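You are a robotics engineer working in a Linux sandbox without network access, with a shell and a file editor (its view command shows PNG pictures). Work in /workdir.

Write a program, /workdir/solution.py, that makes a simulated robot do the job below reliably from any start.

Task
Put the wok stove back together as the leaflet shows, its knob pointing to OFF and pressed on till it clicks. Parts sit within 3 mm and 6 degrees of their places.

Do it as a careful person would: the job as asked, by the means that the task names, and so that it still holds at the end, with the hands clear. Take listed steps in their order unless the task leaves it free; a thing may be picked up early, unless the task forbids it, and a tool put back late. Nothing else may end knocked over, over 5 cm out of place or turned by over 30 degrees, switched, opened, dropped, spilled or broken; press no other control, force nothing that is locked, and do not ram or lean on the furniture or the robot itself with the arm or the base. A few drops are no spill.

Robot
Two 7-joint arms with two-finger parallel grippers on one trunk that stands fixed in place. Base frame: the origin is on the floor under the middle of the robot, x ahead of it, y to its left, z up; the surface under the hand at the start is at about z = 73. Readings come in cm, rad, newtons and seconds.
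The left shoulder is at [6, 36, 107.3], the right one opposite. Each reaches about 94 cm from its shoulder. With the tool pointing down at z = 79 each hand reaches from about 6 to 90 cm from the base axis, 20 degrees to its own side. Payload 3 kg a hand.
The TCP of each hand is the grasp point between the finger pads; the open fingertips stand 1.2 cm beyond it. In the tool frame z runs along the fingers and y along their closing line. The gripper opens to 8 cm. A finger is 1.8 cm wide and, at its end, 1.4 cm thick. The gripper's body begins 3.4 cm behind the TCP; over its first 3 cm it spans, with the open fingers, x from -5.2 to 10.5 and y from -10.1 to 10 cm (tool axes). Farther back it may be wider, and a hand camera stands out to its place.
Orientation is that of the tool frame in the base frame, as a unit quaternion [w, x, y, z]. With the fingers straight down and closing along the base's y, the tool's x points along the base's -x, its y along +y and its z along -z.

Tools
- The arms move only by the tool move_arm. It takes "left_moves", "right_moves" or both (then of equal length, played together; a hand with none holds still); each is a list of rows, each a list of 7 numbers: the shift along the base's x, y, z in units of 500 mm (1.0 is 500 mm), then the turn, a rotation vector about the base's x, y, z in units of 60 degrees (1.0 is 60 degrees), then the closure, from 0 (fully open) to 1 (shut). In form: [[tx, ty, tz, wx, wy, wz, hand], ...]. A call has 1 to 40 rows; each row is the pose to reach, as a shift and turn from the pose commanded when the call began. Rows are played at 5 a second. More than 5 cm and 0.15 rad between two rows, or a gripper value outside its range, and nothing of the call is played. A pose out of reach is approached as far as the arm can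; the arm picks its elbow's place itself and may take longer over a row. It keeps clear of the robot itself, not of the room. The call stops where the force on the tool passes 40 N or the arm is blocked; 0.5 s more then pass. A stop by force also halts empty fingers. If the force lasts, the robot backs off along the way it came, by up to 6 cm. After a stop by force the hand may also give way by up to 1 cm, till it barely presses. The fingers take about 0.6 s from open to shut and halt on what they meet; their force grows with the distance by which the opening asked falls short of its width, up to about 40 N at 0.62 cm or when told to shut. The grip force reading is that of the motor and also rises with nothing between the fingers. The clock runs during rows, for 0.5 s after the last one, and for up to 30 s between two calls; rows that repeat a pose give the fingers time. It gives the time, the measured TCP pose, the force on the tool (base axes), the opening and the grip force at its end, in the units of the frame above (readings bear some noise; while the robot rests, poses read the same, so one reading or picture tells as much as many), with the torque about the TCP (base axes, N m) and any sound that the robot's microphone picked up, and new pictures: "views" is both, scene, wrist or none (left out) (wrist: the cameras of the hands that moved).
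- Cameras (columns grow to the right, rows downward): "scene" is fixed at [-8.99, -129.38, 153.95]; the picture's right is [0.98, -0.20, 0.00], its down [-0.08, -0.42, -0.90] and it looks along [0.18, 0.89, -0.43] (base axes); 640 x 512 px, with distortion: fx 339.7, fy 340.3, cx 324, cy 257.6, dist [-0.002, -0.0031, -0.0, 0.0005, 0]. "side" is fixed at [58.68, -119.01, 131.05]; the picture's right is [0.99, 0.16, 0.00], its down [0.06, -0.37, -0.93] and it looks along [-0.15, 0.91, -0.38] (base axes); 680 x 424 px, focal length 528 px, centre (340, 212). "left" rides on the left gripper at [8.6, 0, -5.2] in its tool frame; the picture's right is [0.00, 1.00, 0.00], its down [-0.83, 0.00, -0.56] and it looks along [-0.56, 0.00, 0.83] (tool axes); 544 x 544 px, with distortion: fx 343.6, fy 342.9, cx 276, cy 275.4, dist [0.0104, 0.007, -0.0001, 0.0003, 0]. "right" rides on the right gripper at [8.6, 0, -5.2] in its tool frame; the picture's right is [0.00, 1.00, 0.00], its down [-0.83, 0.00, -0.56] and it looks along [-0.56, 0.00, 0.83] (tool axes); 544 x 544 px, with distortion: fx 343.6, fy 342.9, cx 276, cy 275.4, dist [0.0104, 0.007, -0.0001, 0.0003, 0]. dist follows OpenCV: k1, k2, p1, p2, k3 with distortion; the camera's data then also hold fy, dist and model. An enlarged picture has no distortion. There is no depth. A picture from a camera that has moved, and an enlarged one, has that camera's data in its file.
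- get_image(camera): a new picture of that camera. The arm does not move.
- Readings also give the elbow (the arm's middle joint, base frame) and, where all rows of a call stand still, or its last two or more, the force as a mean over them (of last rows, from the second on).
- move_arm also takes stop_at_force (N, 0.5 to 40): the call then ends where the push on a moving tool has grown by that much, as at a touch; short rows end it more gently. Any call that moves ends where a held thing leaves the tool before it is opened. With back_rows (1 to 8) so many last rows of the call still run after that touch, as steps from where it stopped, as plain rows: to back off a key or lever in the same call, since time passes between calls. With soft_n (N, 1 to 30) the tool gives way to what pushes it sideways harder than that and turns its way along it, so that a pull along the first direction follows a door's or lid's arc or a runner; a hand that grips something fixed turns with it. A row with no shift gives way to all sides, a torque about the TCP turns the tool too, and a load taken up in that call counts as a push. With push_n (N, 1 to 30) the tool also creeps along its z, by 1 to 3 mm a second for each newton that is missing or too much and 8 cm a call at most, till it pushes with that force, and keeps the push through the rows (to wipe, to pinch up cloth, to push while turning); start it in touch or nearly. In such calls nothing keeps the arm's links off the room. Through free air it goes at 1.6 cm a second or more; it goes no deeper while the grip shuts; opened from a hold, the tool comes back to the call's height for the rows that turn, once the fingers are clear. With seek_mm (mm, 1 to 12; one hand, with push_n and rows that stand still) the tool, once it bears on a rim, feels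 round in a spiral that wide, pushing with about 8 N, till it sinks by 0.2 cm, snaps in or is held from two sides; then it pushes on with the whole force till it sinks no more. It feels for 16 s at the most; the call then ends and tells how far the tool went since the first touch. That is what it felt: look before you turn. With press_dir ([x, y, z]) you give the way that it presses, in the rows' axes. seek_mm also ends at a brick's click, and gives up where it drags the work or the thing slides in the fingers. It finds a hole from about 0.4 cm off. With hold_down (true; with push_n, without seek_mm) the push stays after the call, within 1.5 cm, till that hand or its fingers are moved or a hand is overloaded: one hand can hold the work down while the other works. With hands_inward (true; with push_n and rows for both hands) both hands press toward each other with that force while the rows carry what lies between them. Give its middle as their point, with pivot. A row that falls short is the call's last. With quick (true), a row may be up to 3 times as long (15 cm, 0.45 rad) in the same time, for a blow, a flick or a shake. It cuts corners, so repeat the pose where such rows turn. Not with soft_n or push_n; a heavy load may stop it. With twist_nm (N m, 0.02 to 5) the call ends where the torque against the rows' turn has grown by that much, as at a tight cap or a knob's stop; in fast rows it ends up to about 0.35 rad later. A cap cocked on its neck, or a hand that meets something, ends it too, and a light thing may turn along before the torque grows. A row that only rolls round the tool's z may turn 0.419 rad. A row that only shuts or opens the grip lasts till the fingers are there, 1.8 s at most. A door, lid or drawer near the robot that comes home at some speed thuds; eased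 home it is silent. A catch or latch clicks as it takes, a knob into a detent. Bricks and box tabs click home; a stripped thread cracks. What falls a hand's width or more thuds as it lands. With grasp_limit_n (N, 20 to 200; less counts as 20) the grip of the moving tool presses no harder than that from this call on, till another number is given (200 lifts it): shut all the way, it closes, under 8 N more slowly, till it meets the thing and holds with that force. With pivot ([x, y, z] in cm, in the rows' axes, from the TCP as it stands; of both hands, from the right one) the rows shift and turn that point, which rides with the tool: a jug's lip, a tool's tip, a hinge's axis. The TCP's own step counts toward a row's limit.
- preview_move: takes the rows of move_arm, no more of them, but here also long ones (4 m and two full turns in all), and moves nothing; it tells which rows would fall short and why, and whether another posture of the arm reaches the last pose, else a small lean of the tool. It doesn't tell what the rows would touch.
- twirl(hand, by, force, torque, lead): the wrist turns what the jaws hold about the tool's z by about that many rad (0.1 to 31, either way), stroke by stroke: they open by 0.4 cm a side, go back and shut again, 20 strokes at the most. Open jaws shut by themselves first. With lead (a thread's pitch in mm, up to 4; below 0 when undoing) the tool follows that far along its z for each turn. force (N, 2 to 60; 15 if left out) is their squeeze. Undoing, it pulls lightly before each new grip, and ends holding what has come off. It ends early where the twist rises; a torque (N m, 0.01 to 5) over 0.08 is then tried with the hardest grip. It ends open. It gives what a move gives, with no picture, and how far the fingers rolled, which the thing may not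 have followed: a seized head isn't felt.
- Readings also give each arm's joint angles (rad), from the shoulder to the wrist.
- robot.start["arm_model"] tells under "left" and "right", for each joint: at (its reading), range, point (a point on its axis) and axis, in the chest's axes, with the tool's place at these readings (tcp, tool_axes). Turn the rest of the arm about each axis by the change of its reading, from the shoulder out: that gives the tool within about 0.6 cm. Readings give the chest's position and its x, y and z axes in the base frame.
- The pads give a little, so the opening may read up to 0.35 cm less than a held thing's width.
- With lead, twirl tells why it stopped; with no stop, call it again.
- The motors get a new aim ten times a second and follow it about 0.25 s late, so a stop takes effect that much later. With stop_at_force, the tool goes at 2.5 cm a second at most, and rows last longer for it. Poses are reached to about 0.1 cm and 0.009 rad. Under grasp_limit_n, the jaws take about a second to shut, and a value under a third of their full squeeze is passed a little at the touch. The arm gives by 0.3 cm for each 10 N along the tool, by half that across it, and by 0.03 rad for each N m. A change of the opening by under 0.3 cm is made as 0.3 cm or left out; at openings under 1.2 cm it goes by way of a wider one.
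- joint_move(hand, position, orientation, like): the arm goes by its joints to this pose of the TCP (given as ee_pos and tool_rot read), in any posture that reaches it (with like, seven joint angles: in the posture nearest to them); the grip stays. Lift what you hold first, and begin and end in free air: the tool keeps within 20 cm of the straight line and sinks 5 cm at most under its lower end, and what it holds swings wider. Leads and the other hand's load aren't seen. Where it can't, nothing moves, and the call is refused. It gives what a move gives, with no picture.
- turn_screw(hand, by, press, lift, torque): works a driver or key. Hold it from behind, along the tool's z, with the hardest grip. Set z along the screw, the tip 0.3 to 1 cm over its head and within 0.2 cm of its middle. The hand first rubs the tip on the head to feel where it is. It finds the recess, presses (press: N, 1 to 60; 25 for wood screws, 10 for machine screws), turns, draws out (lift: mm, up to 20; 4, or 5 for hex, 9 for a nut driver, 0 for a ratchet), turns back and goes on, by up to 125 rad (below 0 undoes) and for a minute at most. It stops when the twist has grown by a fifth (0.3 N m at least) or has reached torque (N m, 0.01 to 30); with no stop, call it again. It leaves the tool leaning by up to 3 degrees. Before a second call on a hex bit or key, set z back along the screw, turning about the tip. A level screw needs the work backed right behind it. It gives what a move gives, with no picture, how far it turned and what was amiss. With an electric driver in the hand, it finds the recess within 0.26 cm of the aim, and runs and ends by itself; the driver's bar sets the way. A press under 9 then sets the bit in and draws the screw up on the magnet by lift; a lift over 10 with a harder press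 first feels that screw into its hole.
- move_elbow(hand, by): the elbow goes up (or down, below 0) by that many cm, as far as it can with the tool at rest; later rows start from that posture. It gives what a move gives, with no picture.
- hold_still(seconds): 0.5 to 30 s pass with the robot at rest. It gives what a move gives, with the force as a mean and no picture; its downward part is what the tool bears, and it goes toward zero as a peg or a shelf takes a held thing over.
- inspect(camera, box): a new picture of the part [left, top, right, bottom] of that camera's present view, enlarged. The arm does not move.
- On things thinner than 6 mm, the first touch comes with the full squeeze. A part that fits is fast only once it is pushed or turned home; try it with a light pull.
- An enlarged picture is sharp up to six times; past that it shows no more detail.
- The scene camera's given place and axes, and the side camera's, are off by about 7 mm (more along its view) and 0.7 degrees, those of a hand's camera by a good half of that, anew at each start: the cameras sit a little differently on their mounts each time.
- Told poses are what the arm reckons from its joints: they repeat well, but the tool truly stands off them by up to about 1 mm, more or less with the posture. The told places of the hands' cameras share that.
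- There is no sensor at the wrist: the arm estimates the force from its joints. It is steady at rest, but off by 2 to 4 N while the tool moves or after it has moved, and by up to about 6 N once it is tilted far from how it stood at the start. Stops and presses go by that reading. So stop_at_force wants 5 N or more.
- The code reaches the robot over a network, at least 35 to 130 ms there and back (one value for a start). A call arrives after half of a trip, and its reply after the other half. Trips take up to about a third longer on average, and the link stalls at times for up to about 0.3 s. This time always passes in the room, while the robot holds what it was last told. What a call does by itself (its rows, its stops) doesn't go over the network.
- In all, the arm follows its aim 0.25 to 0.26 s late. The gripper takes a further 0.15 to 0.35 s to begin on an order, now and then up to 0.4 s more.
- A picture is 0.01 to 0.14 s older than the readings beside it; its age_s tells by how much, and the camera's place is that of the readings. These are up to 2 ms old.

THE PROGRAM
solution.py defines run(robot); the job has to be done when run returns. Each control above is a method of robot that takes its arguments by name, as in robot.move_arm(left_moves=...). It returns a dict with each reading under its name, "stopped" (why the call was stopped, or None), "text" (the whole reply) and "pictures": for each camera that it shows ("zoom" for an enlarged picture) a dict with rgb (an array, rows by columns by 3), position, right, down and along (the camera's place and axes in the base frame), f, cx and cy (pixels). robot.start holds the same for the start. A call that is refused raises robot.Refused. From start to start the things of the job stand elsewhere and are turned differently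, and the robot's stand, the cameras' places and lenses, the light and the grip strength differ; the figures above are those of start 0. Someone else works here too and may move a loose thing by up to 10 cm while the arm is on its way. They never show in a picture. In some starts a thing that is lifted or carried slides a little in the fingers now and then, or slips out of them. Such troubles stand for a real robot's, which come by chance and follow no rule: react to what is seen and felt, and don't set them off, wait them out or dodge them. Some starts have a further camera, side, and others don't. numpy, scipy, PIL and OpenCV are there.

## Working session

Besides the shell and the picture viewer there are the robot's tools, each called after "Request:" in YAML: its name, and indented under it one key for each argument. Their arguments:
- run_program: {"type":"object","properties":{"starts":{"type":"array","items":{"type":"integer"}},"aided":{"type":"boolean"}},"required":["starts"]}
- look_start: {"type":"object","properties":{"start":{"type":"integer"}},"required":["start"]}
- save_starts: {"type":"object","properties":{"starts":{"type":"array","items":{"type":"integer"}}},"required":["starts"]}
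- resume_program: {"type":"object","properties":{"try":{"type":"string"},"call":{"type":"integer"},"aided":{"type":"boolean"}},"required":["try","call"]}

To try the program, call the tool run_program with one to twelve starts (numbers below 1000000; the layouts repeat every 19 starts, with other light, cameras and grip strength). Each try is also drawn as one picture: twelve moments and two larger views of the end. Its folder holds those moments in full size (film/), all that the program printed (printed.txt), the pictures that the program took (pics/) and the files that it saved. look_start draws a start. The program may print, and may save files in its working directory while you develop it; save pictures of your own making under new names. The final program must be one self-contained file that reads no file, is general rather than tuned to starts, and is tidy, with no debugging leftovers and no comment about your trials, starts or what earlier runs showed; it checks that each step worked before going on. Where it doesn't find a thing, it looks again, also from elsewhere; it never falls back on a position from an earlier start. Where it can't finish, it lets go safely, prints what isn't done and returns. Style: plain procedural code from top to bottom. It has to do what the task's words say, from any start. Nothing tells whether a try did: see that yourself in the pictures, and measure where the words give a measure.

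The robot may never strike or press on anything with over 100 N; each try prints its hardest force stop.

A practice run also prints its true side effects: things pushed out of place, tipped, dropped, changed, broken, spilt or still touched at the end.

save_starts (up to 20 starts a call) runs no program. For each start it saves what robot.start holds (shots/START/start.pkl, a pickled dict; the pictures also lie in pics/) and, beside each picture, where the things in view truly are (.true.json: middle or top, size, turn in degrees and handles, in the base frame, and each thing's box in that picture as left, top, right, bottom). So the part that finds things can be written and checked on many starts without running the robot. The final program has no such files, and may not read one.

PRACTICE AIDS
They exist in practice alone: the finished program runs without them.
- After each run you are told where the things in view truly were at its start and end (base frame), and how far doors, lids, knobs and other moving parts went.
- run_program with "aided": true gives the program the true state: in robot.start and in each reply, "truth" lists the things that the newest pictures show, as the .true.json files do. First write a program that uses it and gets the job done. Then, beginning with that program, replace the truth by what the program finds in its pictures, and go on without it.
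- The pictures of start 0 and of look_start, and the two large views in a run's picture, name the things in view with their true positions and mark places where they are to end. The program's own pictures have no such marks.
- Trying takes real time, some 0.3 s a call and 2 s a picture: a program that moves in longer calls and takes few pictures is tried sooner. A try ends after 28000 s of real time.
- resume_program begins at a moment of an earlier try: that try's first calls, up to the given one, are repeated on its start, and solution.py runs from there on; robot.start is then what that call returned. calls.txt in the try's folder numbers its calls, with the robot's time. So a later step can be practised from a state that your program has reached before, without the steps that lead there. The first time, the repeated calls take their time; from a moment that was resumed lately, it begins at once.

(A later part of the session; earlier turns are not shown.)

View /tmp/a.png

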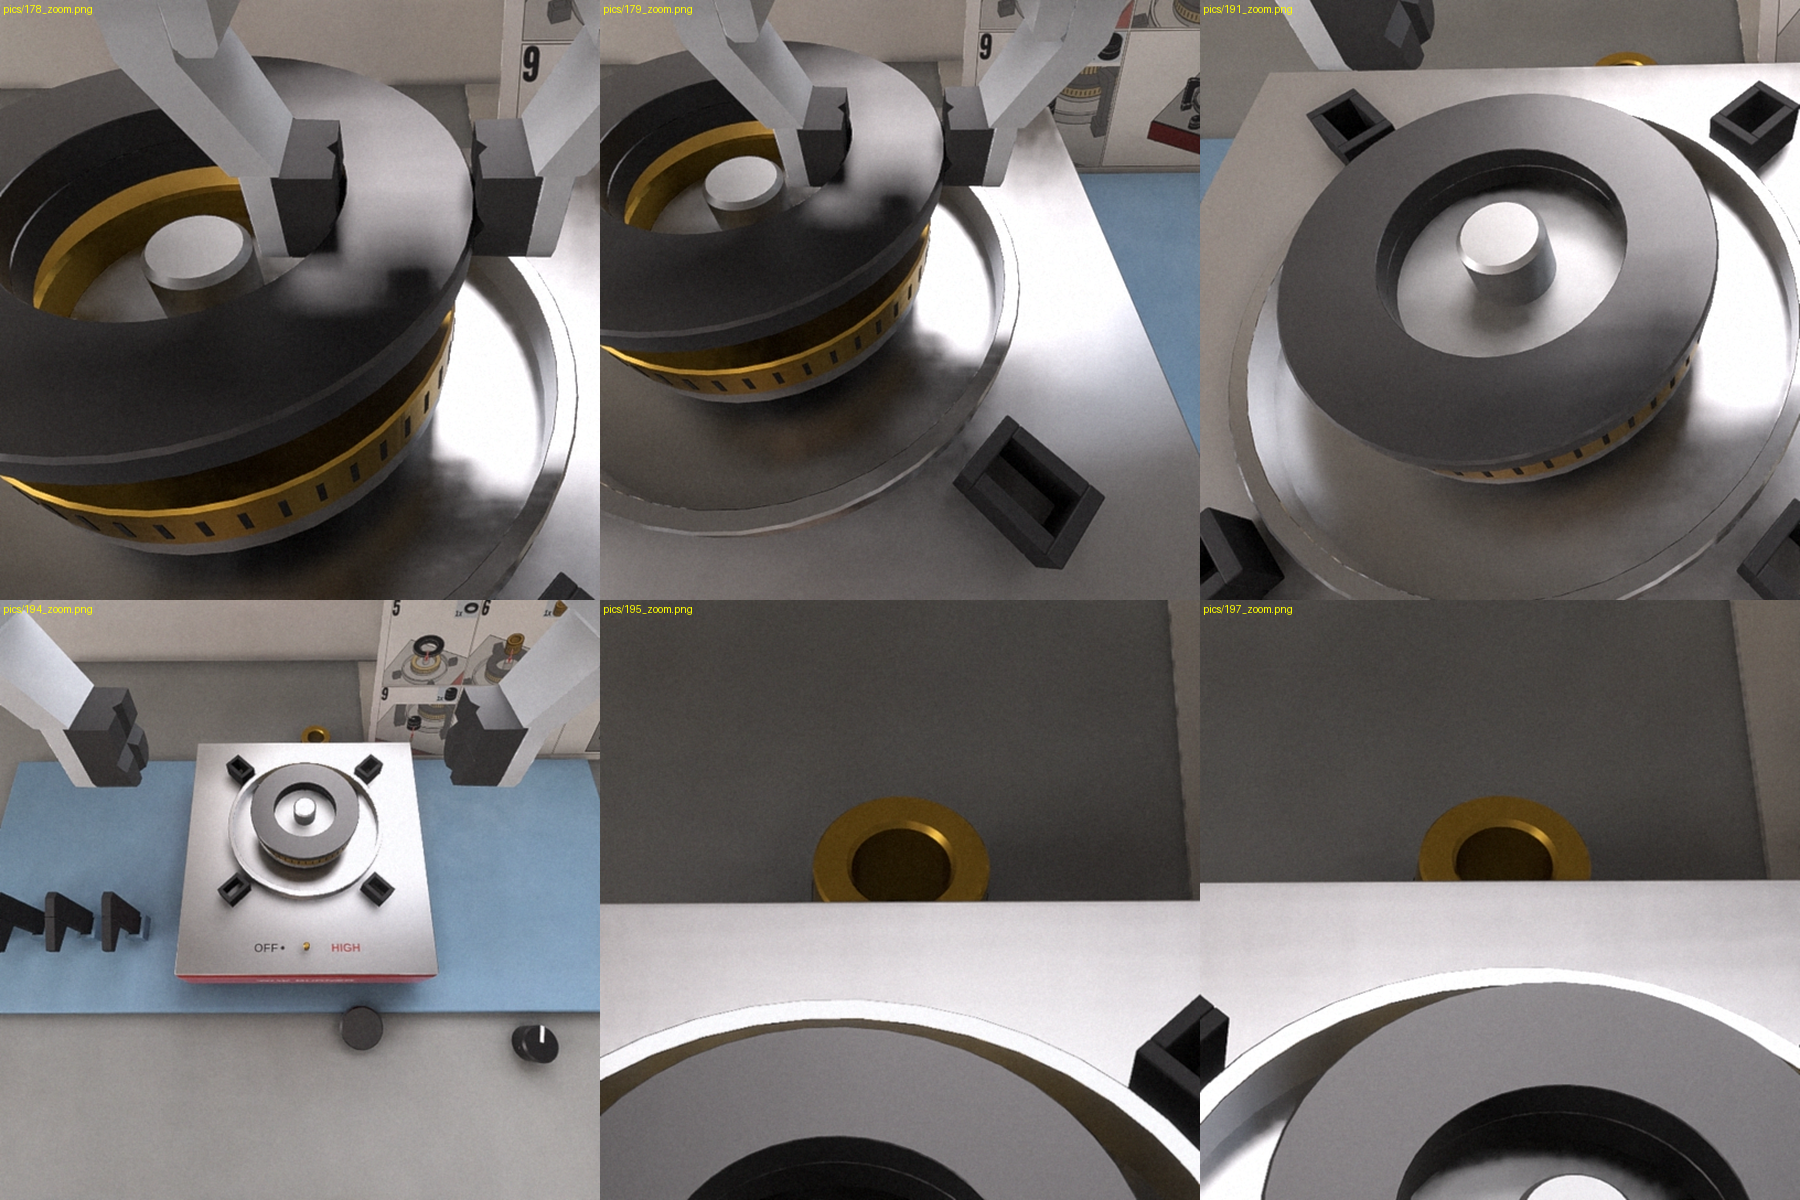

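```bash
cd /workdir && wc -l dev/src/*.py && cat dev/src/a_*.py dev/src/b_*.py
```

```text
  258 dev/src/a_geometry.py
  158 dev/src/b_vision.py
  140 dev/src/c_search.py
  156 dev/src/d_arms.py
  196 dev/src/e_find.py
   70 dev/src/f_plan.py
  173 dev/src/g_work.py
 1151 total
"""Puts the wok stove back together in the leaflet's order.

Lengths are in cm and poses are 4 x 4 matrices in the base frame. Each thing has a model of
solids and edges. The edges are fitted to the hand cameras' pictures to tell where the thing
is; the solids tell what hides it and what a hand would run into.
"""
from functools import lru_cache
from types import SimpleNamespace

import cv2
import numpy as np
from scipy.optimize import least_squares
from scipy.spatial.transform import Rotation

HANDS = ("left", "right")
UP = np.array([0.0, 0.0, 1.0])


# ---------------------------------------------------------------- poses

def shift(x, y, z):
    pose = np.eye(4)
    pose[:3, 3] = x, y, z
    return pose


def spin(vector):
    pose = np.eye(4)
    pose[:3, :3] = cv2.Rodrigues(np.asarray(vector, float))[0]
    return pose


def turn(axis, degrees):
    return spin(np.radians(degrees) * np.eye(3)["xyz".index(axis)])


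def spin_at(point, vector):
    return shift(*point) @ spin(vector) @ shift(*-np.asarray(point))


def raised(pose, height):
    return shift(0, 0, height) @ pose


def rotation_of(pose):
    return Rotation.from_matrix(pose[:3, :3]).as_rotvec()


def inverse(pose):
    return np.linalg.inv(pose)


def carry(pose, points):
    return np.asarray(points) @ pose[:3, :3].T + pose[:3, 3]


def unit(vectors):
    return vectors / (np.linalg.norm(vectors, axis=-1, keepdims=True) + 1e-12)


def dot(a, b):
    return (a * b).sum(-1)


def tilt_of(pose):
    return np.degrees(np.arccos(np.clip(pose[2, 2], -1, 1)))


def heading_of(vector):
    return np.degrees(np.arctan2(vector[1], vector[0]))


def wrap(degrees):
    return (degrees + 180) % 360 - 180


# ---------------------------------------------------------------- models

def outline_normals(corners):
    """Outward normal of each side of an anticlockwise polygon; side k begins at corner k."""
    sides = np.roll(corners, -1, 0) - corners
    return unit(sides[:, ::-1] * [1, -1])


def ring(r0, r1, z0, z1, inner=0.0, outer=0.0, foot=0.0):
    """A ring or disc about z, with chamfers inside and outside its top and round its foot.

    An edge sample holds its point, its direction and the normals of its two faces.
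    """
    corners = [(r0, z0), (r1 - foot, z0), (r1, z0 + foot), (r1, z1 - outer),
               (r1 - outer, z1), (r0 + inner, z1), (r0, z1 - inner)]
    corners = np.array(list(dict.fromkeys(corners)), float)
    normals = outline_normals(corners)
    edges = []
    for (r, z), a, b in zip(corners, np.roll(normals, 1, 0), normals):
        if r > 0:
            angle = np.linspace(0, 2 * np.pi, int(20 + 9 * r), endpoint=False)
            out = np.stack([np.cos(angle), np.sin(angle), 0 * angle], 1)
            edges.append(np.stack([r * out + z * UP, np.cross(UP, out),
                                   a[0] * out + a[1] * UP, b[0] * out + b[1] * UP], 1))
    edges = np.concatenate(edges)
    low, high = z0 + foot, z1 - max(inner, outer)
    rings = [(r0, r1 - foot, z0, high), (r0, r1, low, high), (r0 + inner, r1 - outer, low, z1)]
    return SimpleNamespace(edges=edges, rounding=np.zeros(len(edges)),
                           rings=list(dict.fromkeys(rings)), blocks=[])


def block(corners, half, pose=np.eye(4), spacing=0.25, rounding=0.0, least=2):
    """A convex anticlockwise outline in x and z, reaching `half` to either side in y."""
    corners = np.array(corners, float)
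    points = np.insert(corners, 1, 0, axis=1)
    normals = np.insert(outline_normals(corners), 1, 0, axis=1)
    side = np.array([0.0, 1.0, 0.0])
    lines = []
    for k, point in enumerate(points):
        following = points[(k + 1) % len(points)]
        lines.append((point - half * side, point + half * side, normals[k - 1], normals[k]))
        lines += [(point + half * s, following + half * s, normals[k], s) for s in (side, -side)]
    edges = []
    for a, b, first, second in lines:
        count = max(least, int(np.linalg.norm(b - a) / spacing))
        edges += [(a + (b - a) * (k + 0.5) / count, unit(b - a), first, second) for k in range(count)]
    edges = np.array(edges) @ pose[:3, :3].T
    edges[:, 0] += pose[:3, 3]
    faces = np.vstack([normals, side, -side]) @ pose[:3, :3].T
    offsets = np.append(dot(normals, points), [half, half]) + faces @ pose[:3, 3]
    return SimpleNamespace(edges=edges, rounding=np.full(len(edges), rounding),
                           rings=[], blocks=[(faces, offsets)])


def box(x0, x1, half, z0, z1, **options):
    return block([(x0, z0), (x1, z0), (x1, z1), (x0, z1)], half, **options)


def depth_outside(shape, points):
    """About how far each point lies outside the shape (below 0: inside)."""
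    radius, z = np.hypot(points[:, 0], points[:, 1]), points[:, 2]
    gaps = [np.maximum.reduce([r0 - radius if r0 else z0 - z, radius - r1, z0 - z, z - z1])
            for r0, r1, z0, z1 in shape.rings]
    gaps += [(points @ faces.T - offsets).max(1) for faces, offsets in shape.blocks]
    return np.min(gaps, 0)


def join(*pieces):
    """One shape of several, without the edges that lie buried in another piece."""
    edges, rounding = [], []
    for piece in pieces:
        beside = [piece.edges[:, 0] + 0.04 * piece.edges[:, k] - 0.04 * piece.edges[:, 5 - k] for k in (2, 3)]
        free = np.ones(len(piece.edges), bool)
        for other in pieces:
            if other is not piece:
                free &= (depth_outside(other, beside[0]) > 0) & (depth_outside(other, beside[1]) > 0)
        edges.append(piece.edges[free])
        rounding.append(piece.rounding[free])
    return SimpleNamespace(edges=np.concatenate(edges), rounding=np.concatenate(rounding),
                           rings=[r for piece in pieces for r in piece.rings],
                           blocks=[b for piece in pieces for b in piece.blocks])


def socket_at(pose):
    """Four walls round a slot for a support's foot."""
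    options = dict(rounding=0.04, spacing=0.14)
    ends = [box(x - 0.2, x + 0.2, 0.95, 0, 1.8, pose=pose, **options) for x in (-1.15, 1.15)]
    sides = [box(-0.95, 0.95, 0.2, 0, 1.8, pose=pose @ shift(0, y, 0), **options) for y in (-0.75, 0.75)]
    return join(*ends, *sides)


def spindle_at(pose):
    """A pin's edges, with a square core as its solid."""
    pin = ring(0, 0.3, 0, 1.4, outer=0.1)
    return SimpleNamespace(edges=carry_edges(pose, pin.edges), rounding=pin.rounding, rings=[],
                           blocks=box(-0.135, 0.135, 0.135, 0, 1.37, pose=pose).blocks)


def carry_edges(pose, edges):
    edges = edges @ pose[:3, :3].T
    edges[:, 0] += pose[:3, 3]
    return edges


@lru_cache(maxsize=None)
def fingers(opening):
    pieces = []
    for degrees in (90, -90):
        pose = turn("z", degrees) @ shift(opening / 2, 0, 0)
        pieces += [box(0, 1.45, 0.9, -0.7, 1.2, pose=pose, spacing=0.3),
                   block([(1.5, -2.3), (2.7, -2.3), (1.45, -0.55), (0.7, -0.7)], 1.0, pose, spacing=0.4),
                   box(1.0, 2.7, 1.05, -3.5, -2.3, pose=pose, spacing=0.5)]
    return join(*pieces)


# The stove's origin is on its top plate under the burner's middle; its knob is towards -x.
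SOCKETS = [turn("z", degrees) @ shift(10.2, 0, 0) for degrees in (-45, 45, -135, 135)]
SPINDLE = shift(-13.0, 0, 0)
COLLAR = ring(2.04, 3.0, 0, 1.6, inner=0.17, outer=0.07)
FITTINGS = join(COLLAR, spindle_at(SPINDLE), *[socket_at(pose) for pose in SOCKETS])
CASING = box(-15.7, 12.1, 12.9, -6.0, -0.02, spacing=0.7, rounding=0.2)
STOVE = join(FITTINGS, CASING)
STOVE_HEIGHT = 7.0
BOARD_HEIGHT = 1.2
BOARD = box(-17, 17, 40, -BOARD_HEIGHT, 0, spacing=0.8, rounding=0.3)
TABLE = box(-100, 100, 100, -5, 0, spacing=200)
HOLDER = box(-1.45, 1.45, 1.05, 0, 1.8, spacing=0.5)

# The hand without its fingers, in the tool frame: body, box at its back, camera, wrist.
PALM = join(block([(-3.1, -11), (3.1, -11), (2.1, -3.4), (-2.1, -3.4)], 10.2, spacing=0.7),
            box(-5.2, -3.0, 1.75, -8.2, -4.4, spacing=0.7),
            block([(7.5, -6.3), (9.1, -8.3), (11.1, -6.9), (9.7, -4.8)], 1.6, spacing=0.5),
            ring(0, 4.5, -25, -11))

# Room to keep out of, beyond the board's far edge, where the leaflet leans.
BEHIND_BOARD = block([(17, -BOARD_HEIGHT), (47, -BOARD_HEIGHT), (47, 40)], 70, spacing=200)


def hold(width, tips, at=(0, 0), turns=(0,), cost=0.0):
    """Fingers closing on `width` round a point of the part's plan, their tips at one of some heights (best first)."""
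    return SimpleNamespace(**locals())


def part(name, shape, seats, entry, holds, slack=0.8, keyed=False, tight=False, standing=None):
    """A part's origin is under its middle, or under a support's foot.

    seats: where it belongs on the stove; entry: how far above a seat it meets what guides it
    slack: how far the fingers open to let go; keyed: it matters which way it points
    tight: it has to be pressed home; standing: what shows of it while it stands in a slot
    """
    return SimpleNamespace(**locals())


def by_wall(width, tips, radius):
    return [hold(width, tips, (0, side)) for side in (-radius, radius)]


PAN = part("drip pan", join(ring(3.1, 7.7, 0, 0.35, inner=0.12), ring(7.7, 8.2, 0, 1.7, outer=0.05, foot=0.35)),
           [shift(0, 0, 0)], 1.6, by_wall(0.56, (0.6, 0.85), 7.92))
BASE = part("burner base", join(ring(0, 1.95, 0, 1.5, foot=0.2), ring(0, 5.2, 1.5, 2.3, outer=0.05),
                                ring(0, 3.53, 2.3, 2.88, outer=0.15), ring(0, 1.1, 2.88, 4.7, outer=0.15)),
            [shift(0, 0, 0.1)], 1.5, [hold(2.2, (3.1, 3.4))])
FLAME_RING = part("flame ring", ring(3.6, 5.2, 0, 1.4, inner=0.09, outer=0.06),
                  [shift(0, 0, 2.4)], 0.6, by_wall(1.7, (0.72,), 4.34), slack=0.6)
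RING_CAP = part("ring cap", join(ring(3.1, 3.5, 0, 0.7, foot=0.06), ring(3.1, 5.4, 0.7, 1.4, outer=0.06)),
                [shift(0, 0, 3.1)], 0.7, by_wall(2.42, (0.4, 0.7), 4.19), slack=0.34)
CROWN = part("burner crown", ring(1.15, 2.05, 0, 2.6, inner=0.125, outer=0.06, foot=0.06),
             [shift(0, 0, 2.98)], 1.82, [hold(4.1, (1.68,))])
CENTRE_CAP = part("centre cap", join(ring(0, 1.08, 0, 0.7, foot=0.15), ring(0, 2.35, 0.7, 1.6, outer=0.2)),
                  [shift(0, 0, 4.88)], 0.7, [hold(4.7, (0.4, 0.75))], tight=True)
CAST = dict(half=0.5, rounding=0.06, least=12)
POST_AND_ARM = (block([(-0.9, 1.87), (1.6, 1.87), (1.6, 9.0), (0.65, 9.2), (-0.9, 8.6)], **CAST),
                block([(-4.0, 6.7), (-0.9, 6.3), (-0.9, 8.6), (-4.0, 7.4)], **CAST))
SUPPORT = part("wok support", join(box(-0.9, 0.9, z0=0, z1=1.87, **CAST), *POST_AND_ARM), SOCKETS, 1.8,
               [hold(1.0, (5.8, 6.5, 7.2), turns=(0, 180)), hold(1.0, (6.0, 6.5), (-2, 0), (0, 180), 3),
                hold(5.6, (5.7,), (-1.2, 0), (90, -90), 6)],
               slack=1.0, keyed=True, standing=join(*POST_AND_ARM))
# The knob's white pointer lies along its x; OFF is printed on the spindle's +y side.
KNOB = part("gas knob", join(ring(0.33, 1.9, 0, 1.4), ring(0, 1.9, 1.4, 2.4, outer=0.2)),
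            [SPINDLE @ shift(0, 0, 0.1) @ turn("z", 90)], 1.3, [hold(3.8, (0.7, 1.2), turns=range(0, 360, 10))],
            keyed=True, tight=True)
LEAFLET_ORDER = (PAN, BASE, FLAME_RING, RING_CAP, CROWN, CENTRE_CAP, SUPPORT, KNOB)


# ---------------------------------------------------------------- pictures

def thing(shape, pose, margin=0.0):
    return SimpleNamespace(shape=shape, pose=pose, margin=margin)


def told_camera(picture):
    pose = shift(*picture["position"])
    axes = np.transpose([picture["right"], picture["down"], picture["along"]])
    pose[:3, :3] = Rotation.from_matrix(axes).as_matrix()
    return pose


def make_view(picture, camera, in_front):
    """A picture made ready for finding edges; `in_front` lists what may hide them."""
    image = cv2.GaussianBlur(np.sqrt(picture["rgb"].astype(np.float32) / 255 + 0.01), (0, 0), 0.9)
    dx, dy = (cv2.Sobel(image, cv2.CV_32F, *order, scale=1 / 8) for order in ((1, 0), (0, 1)))
    xx, yy, xy = dot(dx, dx), dot(dy, dy), dot(dx, dy)
    grain = max(float(np.sqrt(np.percentile(xx + yy, 35))), 0.0012)
    xx, yy, xy = (cv2.GaussianBlur(a, (0, 0), 1.3) for a in (xx, yy, xy))
    slant = np.dstack([xx - yy, 2 * xy]) / (xx + yy + (2.5 * grain + 0.008) ** 2)[..., None]
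    return SimpleNamespace(rgb=picture["rgb"], image=image, slant=slant, grain=grain, camera=camera,
                           to_camera=inverse(camera), f=picture["f"], in_front=in_front,
                           centre=np.array([picture["cx"], picture["cy"]]) - 0.5)


def project(view, points):
    local = carry(view.to_camera, points)
    return view.centre + view.f * local[..., :2] / np.maximum(local[..., 2:], 1e-3)


def in_picture(view, pixels, border=4):
    return ((pixels > border) & (pixels < np.array(view.image.shape[1::-1]) - border)).all(-1)


def sample(image, pixels):
    pixels = pixels.astype(np.float32)
    return cv2.remap(image, pixels[..., 0], pixels[..., 1], cv2.INTER_LINEAR)


def hidden_by(other, points, eye):
    """Which lines of sight from the points to the eye pass through the other thing."""
    to_local = inverse(other.pose)
    start = carry(to_local, points)
    ray = carry(to_local, eye) - start + 1e-9
    grow = other.margin - 0.02
    hidden = np.zeros(len(points), bool)
    closest = -dot(start[:, :2], ray[:, :2]) / dot(ray[:, :2], ray[:, :2])
    for r0, r1, z0, z1 in other.shape.rings:
        ends = np.sort((np.array([[z0 - grow], [z1 + grow]]) - start[:, 2]) / ray[:, 2], 0).clip(0, 1)
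        along = np.vstack([ends, closest.clip(*ends)])
        radius = np.hypot(start[:, 0] + along * ray[:, 0], start[:, 1] + along * ray[:, 1])
        hidden |= (ends[1] > ends[0]) & (radius[2] < r1 + grow) & (radius.max(0) > r0 - grow)
    for faces, offsets in other.shape.blocks:
        rate = ray @ faces.T
        along = (offsets + grow - start @ faces.T) / rate
        hidden |= np.where(rate < 0, along, 0).max(1) < np.where(rate > 0, along, 1).min(1)
    return hidden


def visible_edges(view, shape, pose, others):
    """Points and directions of the edges in sight, and the directions across them."""
    edges = carry_edges(pose, shape.edges)
    eye = view.camera[:3, 3]
    facing = dot(edges[:, 2:], unit(eye - edges[:, :1])) > 0.03
    end_on = abs(dot(edges[:, 1], unit(eye - edges[:, 0]))) > 0.95
    keep = np.flatnonzero(facing.any(1) & ~end_on & in_picture(view, project(view, edges[:, 0])))
    for other in [thing(shape, pose), *view.in_front, *others]:
        keep = keep[~hidden_by(other, edges[keep, 0], eye)]
    points, along, first, second = edges[keep].transpose(1, 0, 2)
    across = unit(np.cross(along, eye - points))
    corner = (first + second) / (1 + dot(first, second))[:, None]
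    outline = across * np.sign(dot(across, corner))[:, None]
    surface = np.where(facing[keep].all(1)[:, None], unit(corner), outline)
    return points + shape.rounding[keep, None] * (surface - corner), along, across


def edge_offsets(view, points, along, across, reach):
    """How far across each model edge the picture's edge lies, and how clear it is (0 to 1)."""
    pixel = carry(view.to_camera, points)[:, 2] / view.f
    at = project(view, points)
    step = project(view, points + pixel[:, None] * across) - at
    slide = unit(project(view, points + pixel[:, None] * along) - at)
    width = np.maximum(reach / pixel, 1.0)[:, None]
    steps = np.arange(-int(2.2 * width.max()) - 3, int(2.2 * width.max()) + 4)
    line = at[:, None] + steps[:, None] * step[:, None]
    profile = sum(sample(view.image, line + a * slide[:, None]) for a in (-2, 0, 2)) / 3
    slope = np.linalg.norm(profile[:, 2:] - profile[:, :-2], axis=2) / 2
    before, here, after, steps = slope[:, :-2], slope[:, 1:-1], slope[:, 2:], steps[2:-2]
    peak = (here >= before) & (here > after) & in_picture(view, line[:, 2:-2], 3)
    strength = np.maximum(here - 1.3 * view.grain, 0) * peak
    best = (np.sqrt(strength) * np.exp(-0.5 * (steps / width) ** 2)).argmax(1)
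    before, here, after, strength = (a[np.arange(len(best)), best] for a in (before, here, after, strength))
    fraction = 0.5 * (before - after) / np.minimum(before - 2 * here + after, -1e-6)
    return (steps[best] + fraction.clip(-1, 1)) * pixel, np.minimum(strength / (2 * view.grain + 0.006), 1), pixel


COARSE = (0.3, 0.2, 0.14, 0.1, 0.07, 0.05, 0.03)
FINE = (0.1, 0.07, 0.05, 0.03, 0.02)
FREE = (0, 0, 0, 0, 0, 0)
LEVEL = (0, 0, 300, 3e4, 3e4, 0)
CLAMPED = (0, 0, 0, 3e3, 3e3, 3e3)


def fit(views, shape, pose, others=(), reaches=COARSE, stiff=FREE):
    """Moves a model on to the pictures' edges. Gives its pose and the share of edges that match.

    `stiff` weighs against shifts along, then turns about, the base's x, y and z.
    """
    first = pose
    for k, reach in enumerate(reaches):
        if k % 2 == 0:
            local = [[a @ pose[:3, :3] for a in (points - pose[:3, 3], along)]
                     for points, along, _ in (visible_edges(view, shape, pose, others) for view in views)]
        found = []
        for view, (points, along) in zip(views, local):
            if len(points):
                points, along = carry(pose, points), along @ pose[:3, :3].T
                across = unit(np.cross(along, view.camera[:3, 3] - points))
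                found.append((points, across, *edge_offsets(view, points, along, across, reach)))
        if sum(len(f[0]) for f in found) < 25:
            return pose, 0.0
        points, across, offsets, clear, pixel = (np.concatenate(a) for a in zip(*found))
        middle = points.mean(0)
        slopes = np.hstack([across, np.cross(points - middle, across)])
        so_far = pose @ inverse(first)
        moved = np.append(middle - carry(inverse(so_far), middle), rotation_of(so_far))
        damping = np.array([0.05, 0.05, 0.05, 0.4, 0.4, 0.4])
        change = np.zeros(6)
        for spread in (1.5, 0.8, 0.5, 0.5):
            weight = clear / (1 + ((offsets - slopes @ change) / (spread * np.maximum(reach, pixel))) ** 2) ** 2
            weighted = slopes.T * weight
            change = np.linalg.solve(weighted @ slopes + np.diag(damping + stiff), weighted @ offsets - stiff * moved)
        pose = shift(*change[:3]) @ spin_at(middle, change[3:]) @ pose
    misfit = (offsets - slopes @ change) / np.hypot(0.015, 0.7 * pixel)
    return pose, float(np.mean(clear * np.exp(-0.5 * misfit ** 2)))


def sweep(view, shape, pose, half, others=(), samples=90):
    """Slides a model over a level square. Gives the best match and the pose there."""
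    points, along, _ = visible_edges(view, shape, pose, others)
    if len(points) < 30:
        return 0.0, pose
    chosen = np.linspace(0, len(points) - 1, min(samples, len(points))).astype(int)
    points, along = points[chosen], along[chosen]
    line = unit(project(view, points + 0.01 * along) - project(view, points))
    slant = np.stack([line[:, 1] ** 2 - line[:, 0] ** 2, -2 * line[:, 0] * line[:, 1]], 1).astype(np.float32)
    count = int(np.ceil(half * view.f / np.linalg.norm(pose[:3, 3] - view.camera[:3, 3]) / 2.5))
    steps = np.linspace(-half, half, 2 * min(count, 20) + 1)
    grid = np.stack(np.meshgrid(steps, steps, 0), -1).reshape(-1, 3)
    x, y, z = (np.float32(a)[:, None] + np.float32(b) for a, b in
               zip(view.to_camera[:3, :3] @ grid.T, carry(view.to_camera, points).T))
    found = cv2.remap(view.slant, x / z * view.f + np.float32(view.centre[0]),
                      y / z * view.f + np.float32(view.centre[1]), cv2.INTER_LINEAR)
    match = found.reshape(len(grid), -1) @ slant.ravel() / len(points)
    return float(match.max()), shift(*grid[match.argmax()]) @ pose
```

```bash
cd /workdir && cat dev/src/c_*.py dev/src/d_*.py
```

```text
def ranked(results):
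    return sorted(results, key=lambda result: -result[1])


def best_of(results):
    return ranked(results)[0]


def polish(views, shape, pose, others=(), spread=0.15, lean=3.0, tries=8, stiff=FREE):
    """Fits from several nearby first guesses, as chamfers put look-alike edges side by side."""
    chance = np.random.default_rng(0)
    best = fit(views, shape, pose, others, FINE, stiff)
    middle = carry(pose, shape.edges[:, 0].mean(0))
    sight = unit(middle - views[-1].camera[:3, 3])
    free = np.array(stiff) == 0
    for k in range(tries):
        nudge = (0.4 * chance.normal(0, spread, 3) + 2 * chance.normal(0, spread) * sight) * free[:3]
        twist = np.radians(chance.normal(0, lean, 3)) * free[3:]
        twist -= (twist @ pose[:3, 2]) * pose[:3, 2]
        guess = shift(*nudge) @ spin_at(middle, twist) @ (best[0] if k > tries / 2 else pose)
        best = best_of([best, fit(views, shape, guess, others, FINE if k % 2 else COARSE, stiff)])
    return best_of([best, fit(views, shape, best[0], others, FINE[2:], stiff)])


def leanings(shape):
    """The ways in which a round part may lean, as turns about its middle."""
    radius, height = shape.edges[:, 0, 0].max(), shape.edges[:, 0, 2].max()
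    angles = (7, 14) if radius > 7 else (9, 18) if radius > 4 else (13, 26, 38)
    turns = [np.eye(4)]
    for k, degrees in enumerate(angles):
        for angle in np.linspace(0, 2 * np.pi, 12 if k else 8, endpoint=False):
            turns.append(spin_at(UP * height / 2, np.radians(degrees) * np.array([np.cos(angle), np.sin(angle), 0])))
    return turns


def share_in_sight(view, shape, pose, others):
    """1 for a thing in plain sight, less where much of it is hidden or outside the picture."""
    return min(len(visible_edges(view, shape, pose, others)[0]) / (0.35 * len(shape.edges)), 1.0)


def without_edges_of(view, known):
    """The view with the edges of known things rubbed out, so that a search passes them by."""
    slant = view.slant.copy()
    for one in known:
        for pixel in project(view, visible_edges(view, one.shape, one.pose, known)[0]):
            cv2.circle(slant, (round(pixel[0]), round(pixel[1])), 3, (0, 0), -1)
    return SimpleNamespace(**{**vars(view), "slant": slant})


def scan(view, shape, levels, heading=0.0, others=()):
    """Where in the picture an upright model matches, best first; `levels` gives a place's height."""
    found, apart = [], []
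    for x in np.arange(28.0, 96, 8):
        for y in np.arange(-64.0, 65, 8):
            pose = shift(x, y, levels(x, y)) @ turn("z", heading)
            if in_picture(view, project(view, pose[:3, 3]), -10):
                match, pose = sweep(view, shape, pose, 4.1, others, 60)
                found.append((match * share_in_sight(view, shape, pose, others), pose))
    for match, pose in sorted(found, key=lambda match: -match[0]):
        if all(np.linalg.norm((pose - other)[:2, 3]) > 2.5 for _, other in apart):
            apart.append((match, pose))
    return apart


def settle(view, shape, pose, others, half=1.6):
    """The best fit of a round part near an upright first guess, however it leans."""
    swept = [sweep(view, shape, pose @ leaning, half, others) for leaning in leanings(shape)]
    swept = sorted(swept[1:], key=lambda match: -match[0])[:3] + swept[:1]
    return best_of([fit([view], shape, guess, others) for _, guess in swept])


def find_stove(view, level):
    found = []
    for _, collar in scan(view, COLLAR, lambda x, y: level)[:4]:
        swept = [sweep(view, STOVE, collar @ turn("z", degrees), 0.6, samples=250) for degrees in range(0, 360, 3)]
        for _, guess in sorted(swept, key=lambda match: -match[0])[:4]:
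            found.append(fit([view], STOVE, guess, reaches=(0.5, 0.4) + COARSE, stiff=(0, 0, 0, 300, 300, 0)))
    return best_of(found + [(None, 0.0)])


def with_pointer(view, pose):
    """The knob's pose turned to its pointer, or None if no such pair of straight edges shows on its top."""
    headings, radii, sides = np.arange(0, 360, 1.5), np.arange(0.4, 1.62, 0.05), np.arange(-17, 18) * 0.02
    stripe = np.stack(np.meshgrid(radii, sides, 2.44), -1).reshape(-1, 3)
    pixels = np.array([project(view, carry(pose @ turn("z", heading), stripe)) for heading in headings])
    light = sample(view.image, pixels).reshape(len(headings), len(sides), len(radii), 3)
    steps, sides = np.linalg.norm(light[:, 4:] - light[:, :-4], axis=3) + 1e-6, sides[2:-2]
    straight = np.percentile(steps, 30, axis=2)
    strength = np.sqrt(straight[:, 3:10].max(1) * straight[:, -10:-3].max(1))
    best = strength.argmax()
    if strength[best] < 2.2 * strength[abs(wrap(headings - headings[best])) > 40].max():
        return None
    middle = sum(np.average(sides[half, None] + 0 * radii, 0, steps[best, half] ** 4) / 2
                 for half in (sides < -0.07, sides > 0.07))
    slope = (np.polyfit(radii, middle, 1)[0] + np.mean(middle / radii)) / 2
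    return pose @ turn("z", headings[best] + np.degrees(slope))


def is_dark(view, shape, pose):
    """Whether the picture is clearly darker within a model's outline than it is on the whole."""
    inside = project(view, carry(pose, shape.edges[:, 0] - 0.3 * shape.edges[:, 2:].sum(1)))
    return np.median(sample(view.image, inside[None])) < 0.87 * np.median(view.image)


def measure(view, kind, guess, others):
    """A loose or seated part's pose near a guess, or None if it isn't there."""
    in_holder = kind is SUPPORT
    shape, stiff = (kind.standing, LEVEL) if in_holder else (kind.shape, FREE)
    pose, score = polish([view], shape, guess, others, stiff=stiff)
    if score < 0.72:
        guess = sweep(view, shape, guess, 1.6, others)[1] if in_holder else settle(view, shape, guess, others)[0]
        pose, score = best_of([(pose, score + 0.02), polish([view], shape, guess, others, stiff=stiff)])
    if score < 0.5 or in_holder and not is_dark(view, shape, pose):
        return None
    return with_pointer(view, pose) if kind is KNOB else pose


def measure_held(view, kind, guess, tool):
    """A held part's pose, or None. It may have slid down between the pads, or been turned there."""
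    expected = max(len(visible_edges(view, kind.shape, guess, ())[0]), 1)

    def tried(first, *options):
        pose, score = fit([view], kind.shape, first, (), *options)
        in_sight = min(len(visible_edges(view, kind.shape, pose, ())[0]) / expected, 1)
        return pose, score * in_sight - 0.008 * tilt_of(inverse(guess) @ pose)

    best = guess, 0.0
    for degrees in (0, -5, 5, -10, 10):
        turned = spin_at(tool[:3, 3], np.radians(degrees) * tool[:3, 1]) @ guess
        fits = [tried(shift(*side * tool[:3, 1] - slid * UP) @ turned, COARSE, CLAMPED)
                for slid in np.arange(-0.3, 2, 0.3) for side in (-0.12, 0.12)]
        best = best_of([best] + [tried(pose, FINE) for pose, _ in ranked(fits)[:4]])
        if best[1] > 0.68:
            break
    if best[1] < 0.45:
        return None
    pointed = with_pointer(view, best[0]) if kind is KNOB else None
    return best[0] if pointed is None else pointed


# ---------------------------------------------------------------- arms

DOWN = turn("y", 180)
OPEN = 8.0


class Stuck(Exception):
    """The job can't go on."""


class Dropped(Exception):
    """The held part has left the fingers."""


def tool_pose(reading, hand):
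    pose = shift(*reading[hand + "_ee_pos"])
    pose[:3, :3] = Rotation.from_quat(np.roll(reading[hand + "_tool_rot"], -1)).as_matrix()
    return pose


def make_arm(robot, hand):
    """`aim` and `asked` are the commanded pose and opening, `tool` and `opening` the measured ones."""
    start = robot.start
    tool, picture = tool_pose(start, hand), start["pictures"][hand]
    shoulder = np.add(start["chest position"], np.dot(start["arm_model"][hand]["point"][1], start["chest axes"]))
    return SimpleNamespace(robot=robot, hand=hand, side=np.sign(shoulder[1]), shoulder=shoulder,
                           aim=tool, tool=tool, asked=OPEN, opening=start[hand + "_opening"], load=None,
                           force=np.zeros(3), snapped=False,
                           lens=picture, mount=inverse(tool) @ told_camera(picture), mount_error=np.eye(4))


def play(arm, poses, **options):
    """Moves the tool through the poses. Gives the last reply."""
    for first in range(0, len(poses), 20):
        batch = poses[first:first + 20]
        rows = [[*(pose - arm.aim)[:3, 3] / 50, *rotation_of(pose @ inverse(arm.aim)) / np.radians(60),
                 1 - arm.asked / OPEN] for pose in batch]
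        reply = arm.robot.move_arm(**{arm.hand + "_moves": np.array(rows).tolist()}, **options)
        arm.tool, arm.opening = tool_pose(reply, arm.hand), reply[arm.hand + "_opening"]
        arm.force = np.array(reply[arm.hand + "_force"])
        arm.snapped |= any(sound in str(reply.get("heard")) for sound in ("snap", "click"))
        arm.aim = arm.tool if reply["stopped"] or "push_n" in options else batch[-1]
        if arm.load and arm.opening < arm.load.width - 0.45:
            arm.load = None
            raise Dropped(arm)
        if reply["stopped"]:
            break
    return reply


def grip(arm, opening):
    arm.asked = min(opening, OPEN)
    for _ in range(3):
        if not play(arm, [arm.aim] * 3)["stopped"]:
            break


def spare_reach(arm, pose):
    """How much farther the wrist could be from the shoulder."""
    flange = pose[:3, 3] - 20.7 * pose[:3, 2] - arm.shoulder
    along = flange @ pose[:3, 2]
    return 71.9 - np.hypot(along, np.linalg.norm(flange - along * pose[:3, 2]) - 8.8)


def within_reach(arm, pose, spare=2.5):
    """The pose, drawn in towards the shoulder if it is too far out."""
    inward = unit((arm.shoulder - pose[:3, 3]) * [1, 1, 0])
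    for _ in range(3):
        pose = shift(*inward * max(spare - spare_reach(arm, pose), 0)) @ pose
    return pose


def easiest_yaw(arm, pose):
    return heading_of(pose[:3, 3] - arm.shoulder) - 45 * arm.side


def yaw_of(arm, pose):
    """The hand's turn about the vertical, counted the way round that its wrist can go."""
    *_, z, w = Rotation.from_matrix((pose @ DOWN)[:3, :3]).as_quat()
    easiest = easiest_yaw(arm, pose)
    return easiest + wrap(2 * heading_of((w, z)) - easiest)


def line(arm, start, goal, pace=3.5):
    """Evenly spaced poses from one pose to another."""
    ends = []
    for pose in (start, goal):
        yaw = yaw_of(arm, pose)
        ends.append([*pose[:3, 3], yaw, *rotation_of(turn("z", -yaw) @ pose @ DOWN)])
    change = np.subtract(ends[1], ends[0])
    angle = np.radians(abs(change[3])) + np.linalg.norm(change[4:])
    count = int(max(np.linalg.norm(change[:3]) / pace, angle / 0.13)) + 1
    return [shift(*a[:3]) @ turn("z", a[3]) @ spin(a[4:]) @ DOWN for a in np.linspace(*ends, count + 1)[1:]]


def glide(arm, goal, pace=3.5, **options):
    return play(arm, line(arm, arm.aim, goal, pace) + [goal], **options)


def gap_between(first, second):
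    """About how far apart two things are."""
    gaps = []
    for one, other in ((first, second), (second, first)):
        points = carry(inverse(other.pose) @ one.pose, one.shape.edges[::3, 0])
        gaps.append(depth_outside(other.shape, points).min())
    return min(gaps) - first.margin - second.margin


def clearance(moving, standing):
    return min((gap_between(a, b) for a in moving for b in standing), default=np.inf)


def hand_at(pose, opening, load=None):
    things = [thing(PALM, pose, 0.25), thing(fingers(round(opening, 1)), pose)]
    return things + ([thing(load.shape, pose @ load.pose)] if load else [])


def travel(arm, goal, standing):
    """Goes up, across and down to the goal, no higher than it takes to clear what stands about."""
    start = arm.aim
    spare = min(spare_reach(arm, start), spare_reach(arm, goal), 2.5)
    for height in min(start[2, 3], goal[2, 3]) + np.arange(0, 30, 2):
        ends = [raised(pose, max(height - pose[2, 3], 0)) for pose in (start, goal)]
        across = [within_reach(arm, pose, spare) for pose in ends[:1] + line(arm, *ends)]
        if all(clearance(hand_at(pose, arm.opening, arm.load), standing) > (2 if arm.load else 1.2) for pose in across):
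            break
    corners = [start] + across + [goal]
    path = [pose for a, b in zip(corners, corners[1:]) for pose in line(arm, a, b, 4.5)]
    return not play(arm, path + [goal])["stopped"]


def viewpoint(arm, point, distance, yaw, lean):
    """Where the tool has to be for its camera to face a point."""
    pose = turn("z", yaw) @ turn("y", -lean) @ DOWN
    return within_reach(arm, shift(*(point - carry(pose @ arm.mount, UP * distance))) @ pose)


def look(arm, target=None):
    """The hand camera's view, enlarged to a thing and its margin if one is given."""
    size = np.array(arm.lens["rgb"].shape[1::-1])
    middle, half = size / 2, size.min() / 2
    if target:
        camera = arm.tool @ arm.mount @ arm.mount_error
        points = carry(inverse(camera) @ target.pose, target.shape.edges[:, 0])
        scale = arm.lens["f"] / np.maximum(points[:, 2:], 2)
        pixels = [arm.lens["cx"], arm.lens["cy"]] + scale * points[:, :2]
        low = (pixels - scale * target.margin).min(0).clip(0, size)
        high = (pixels + scale * target.margin).max(0).clip(0, size)
        half = np.clip((high - low).max() / 2, half / 6, half)
        middle = np.clip((low + high) / 2, half, size - half)
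    area = [int(value) for value in (*middle - half, *middle + half)]
    picture = arm.robot.inspect(camera=arm.hand, box=area)["pictures"]["zoom"]
    own_fingers = thing(fingers(round(arm.opening, 1)), arm.tool, 0.15)
    return make_view(picture, told_camera(picture) @ arm.mount_error, [own_fingers])
```

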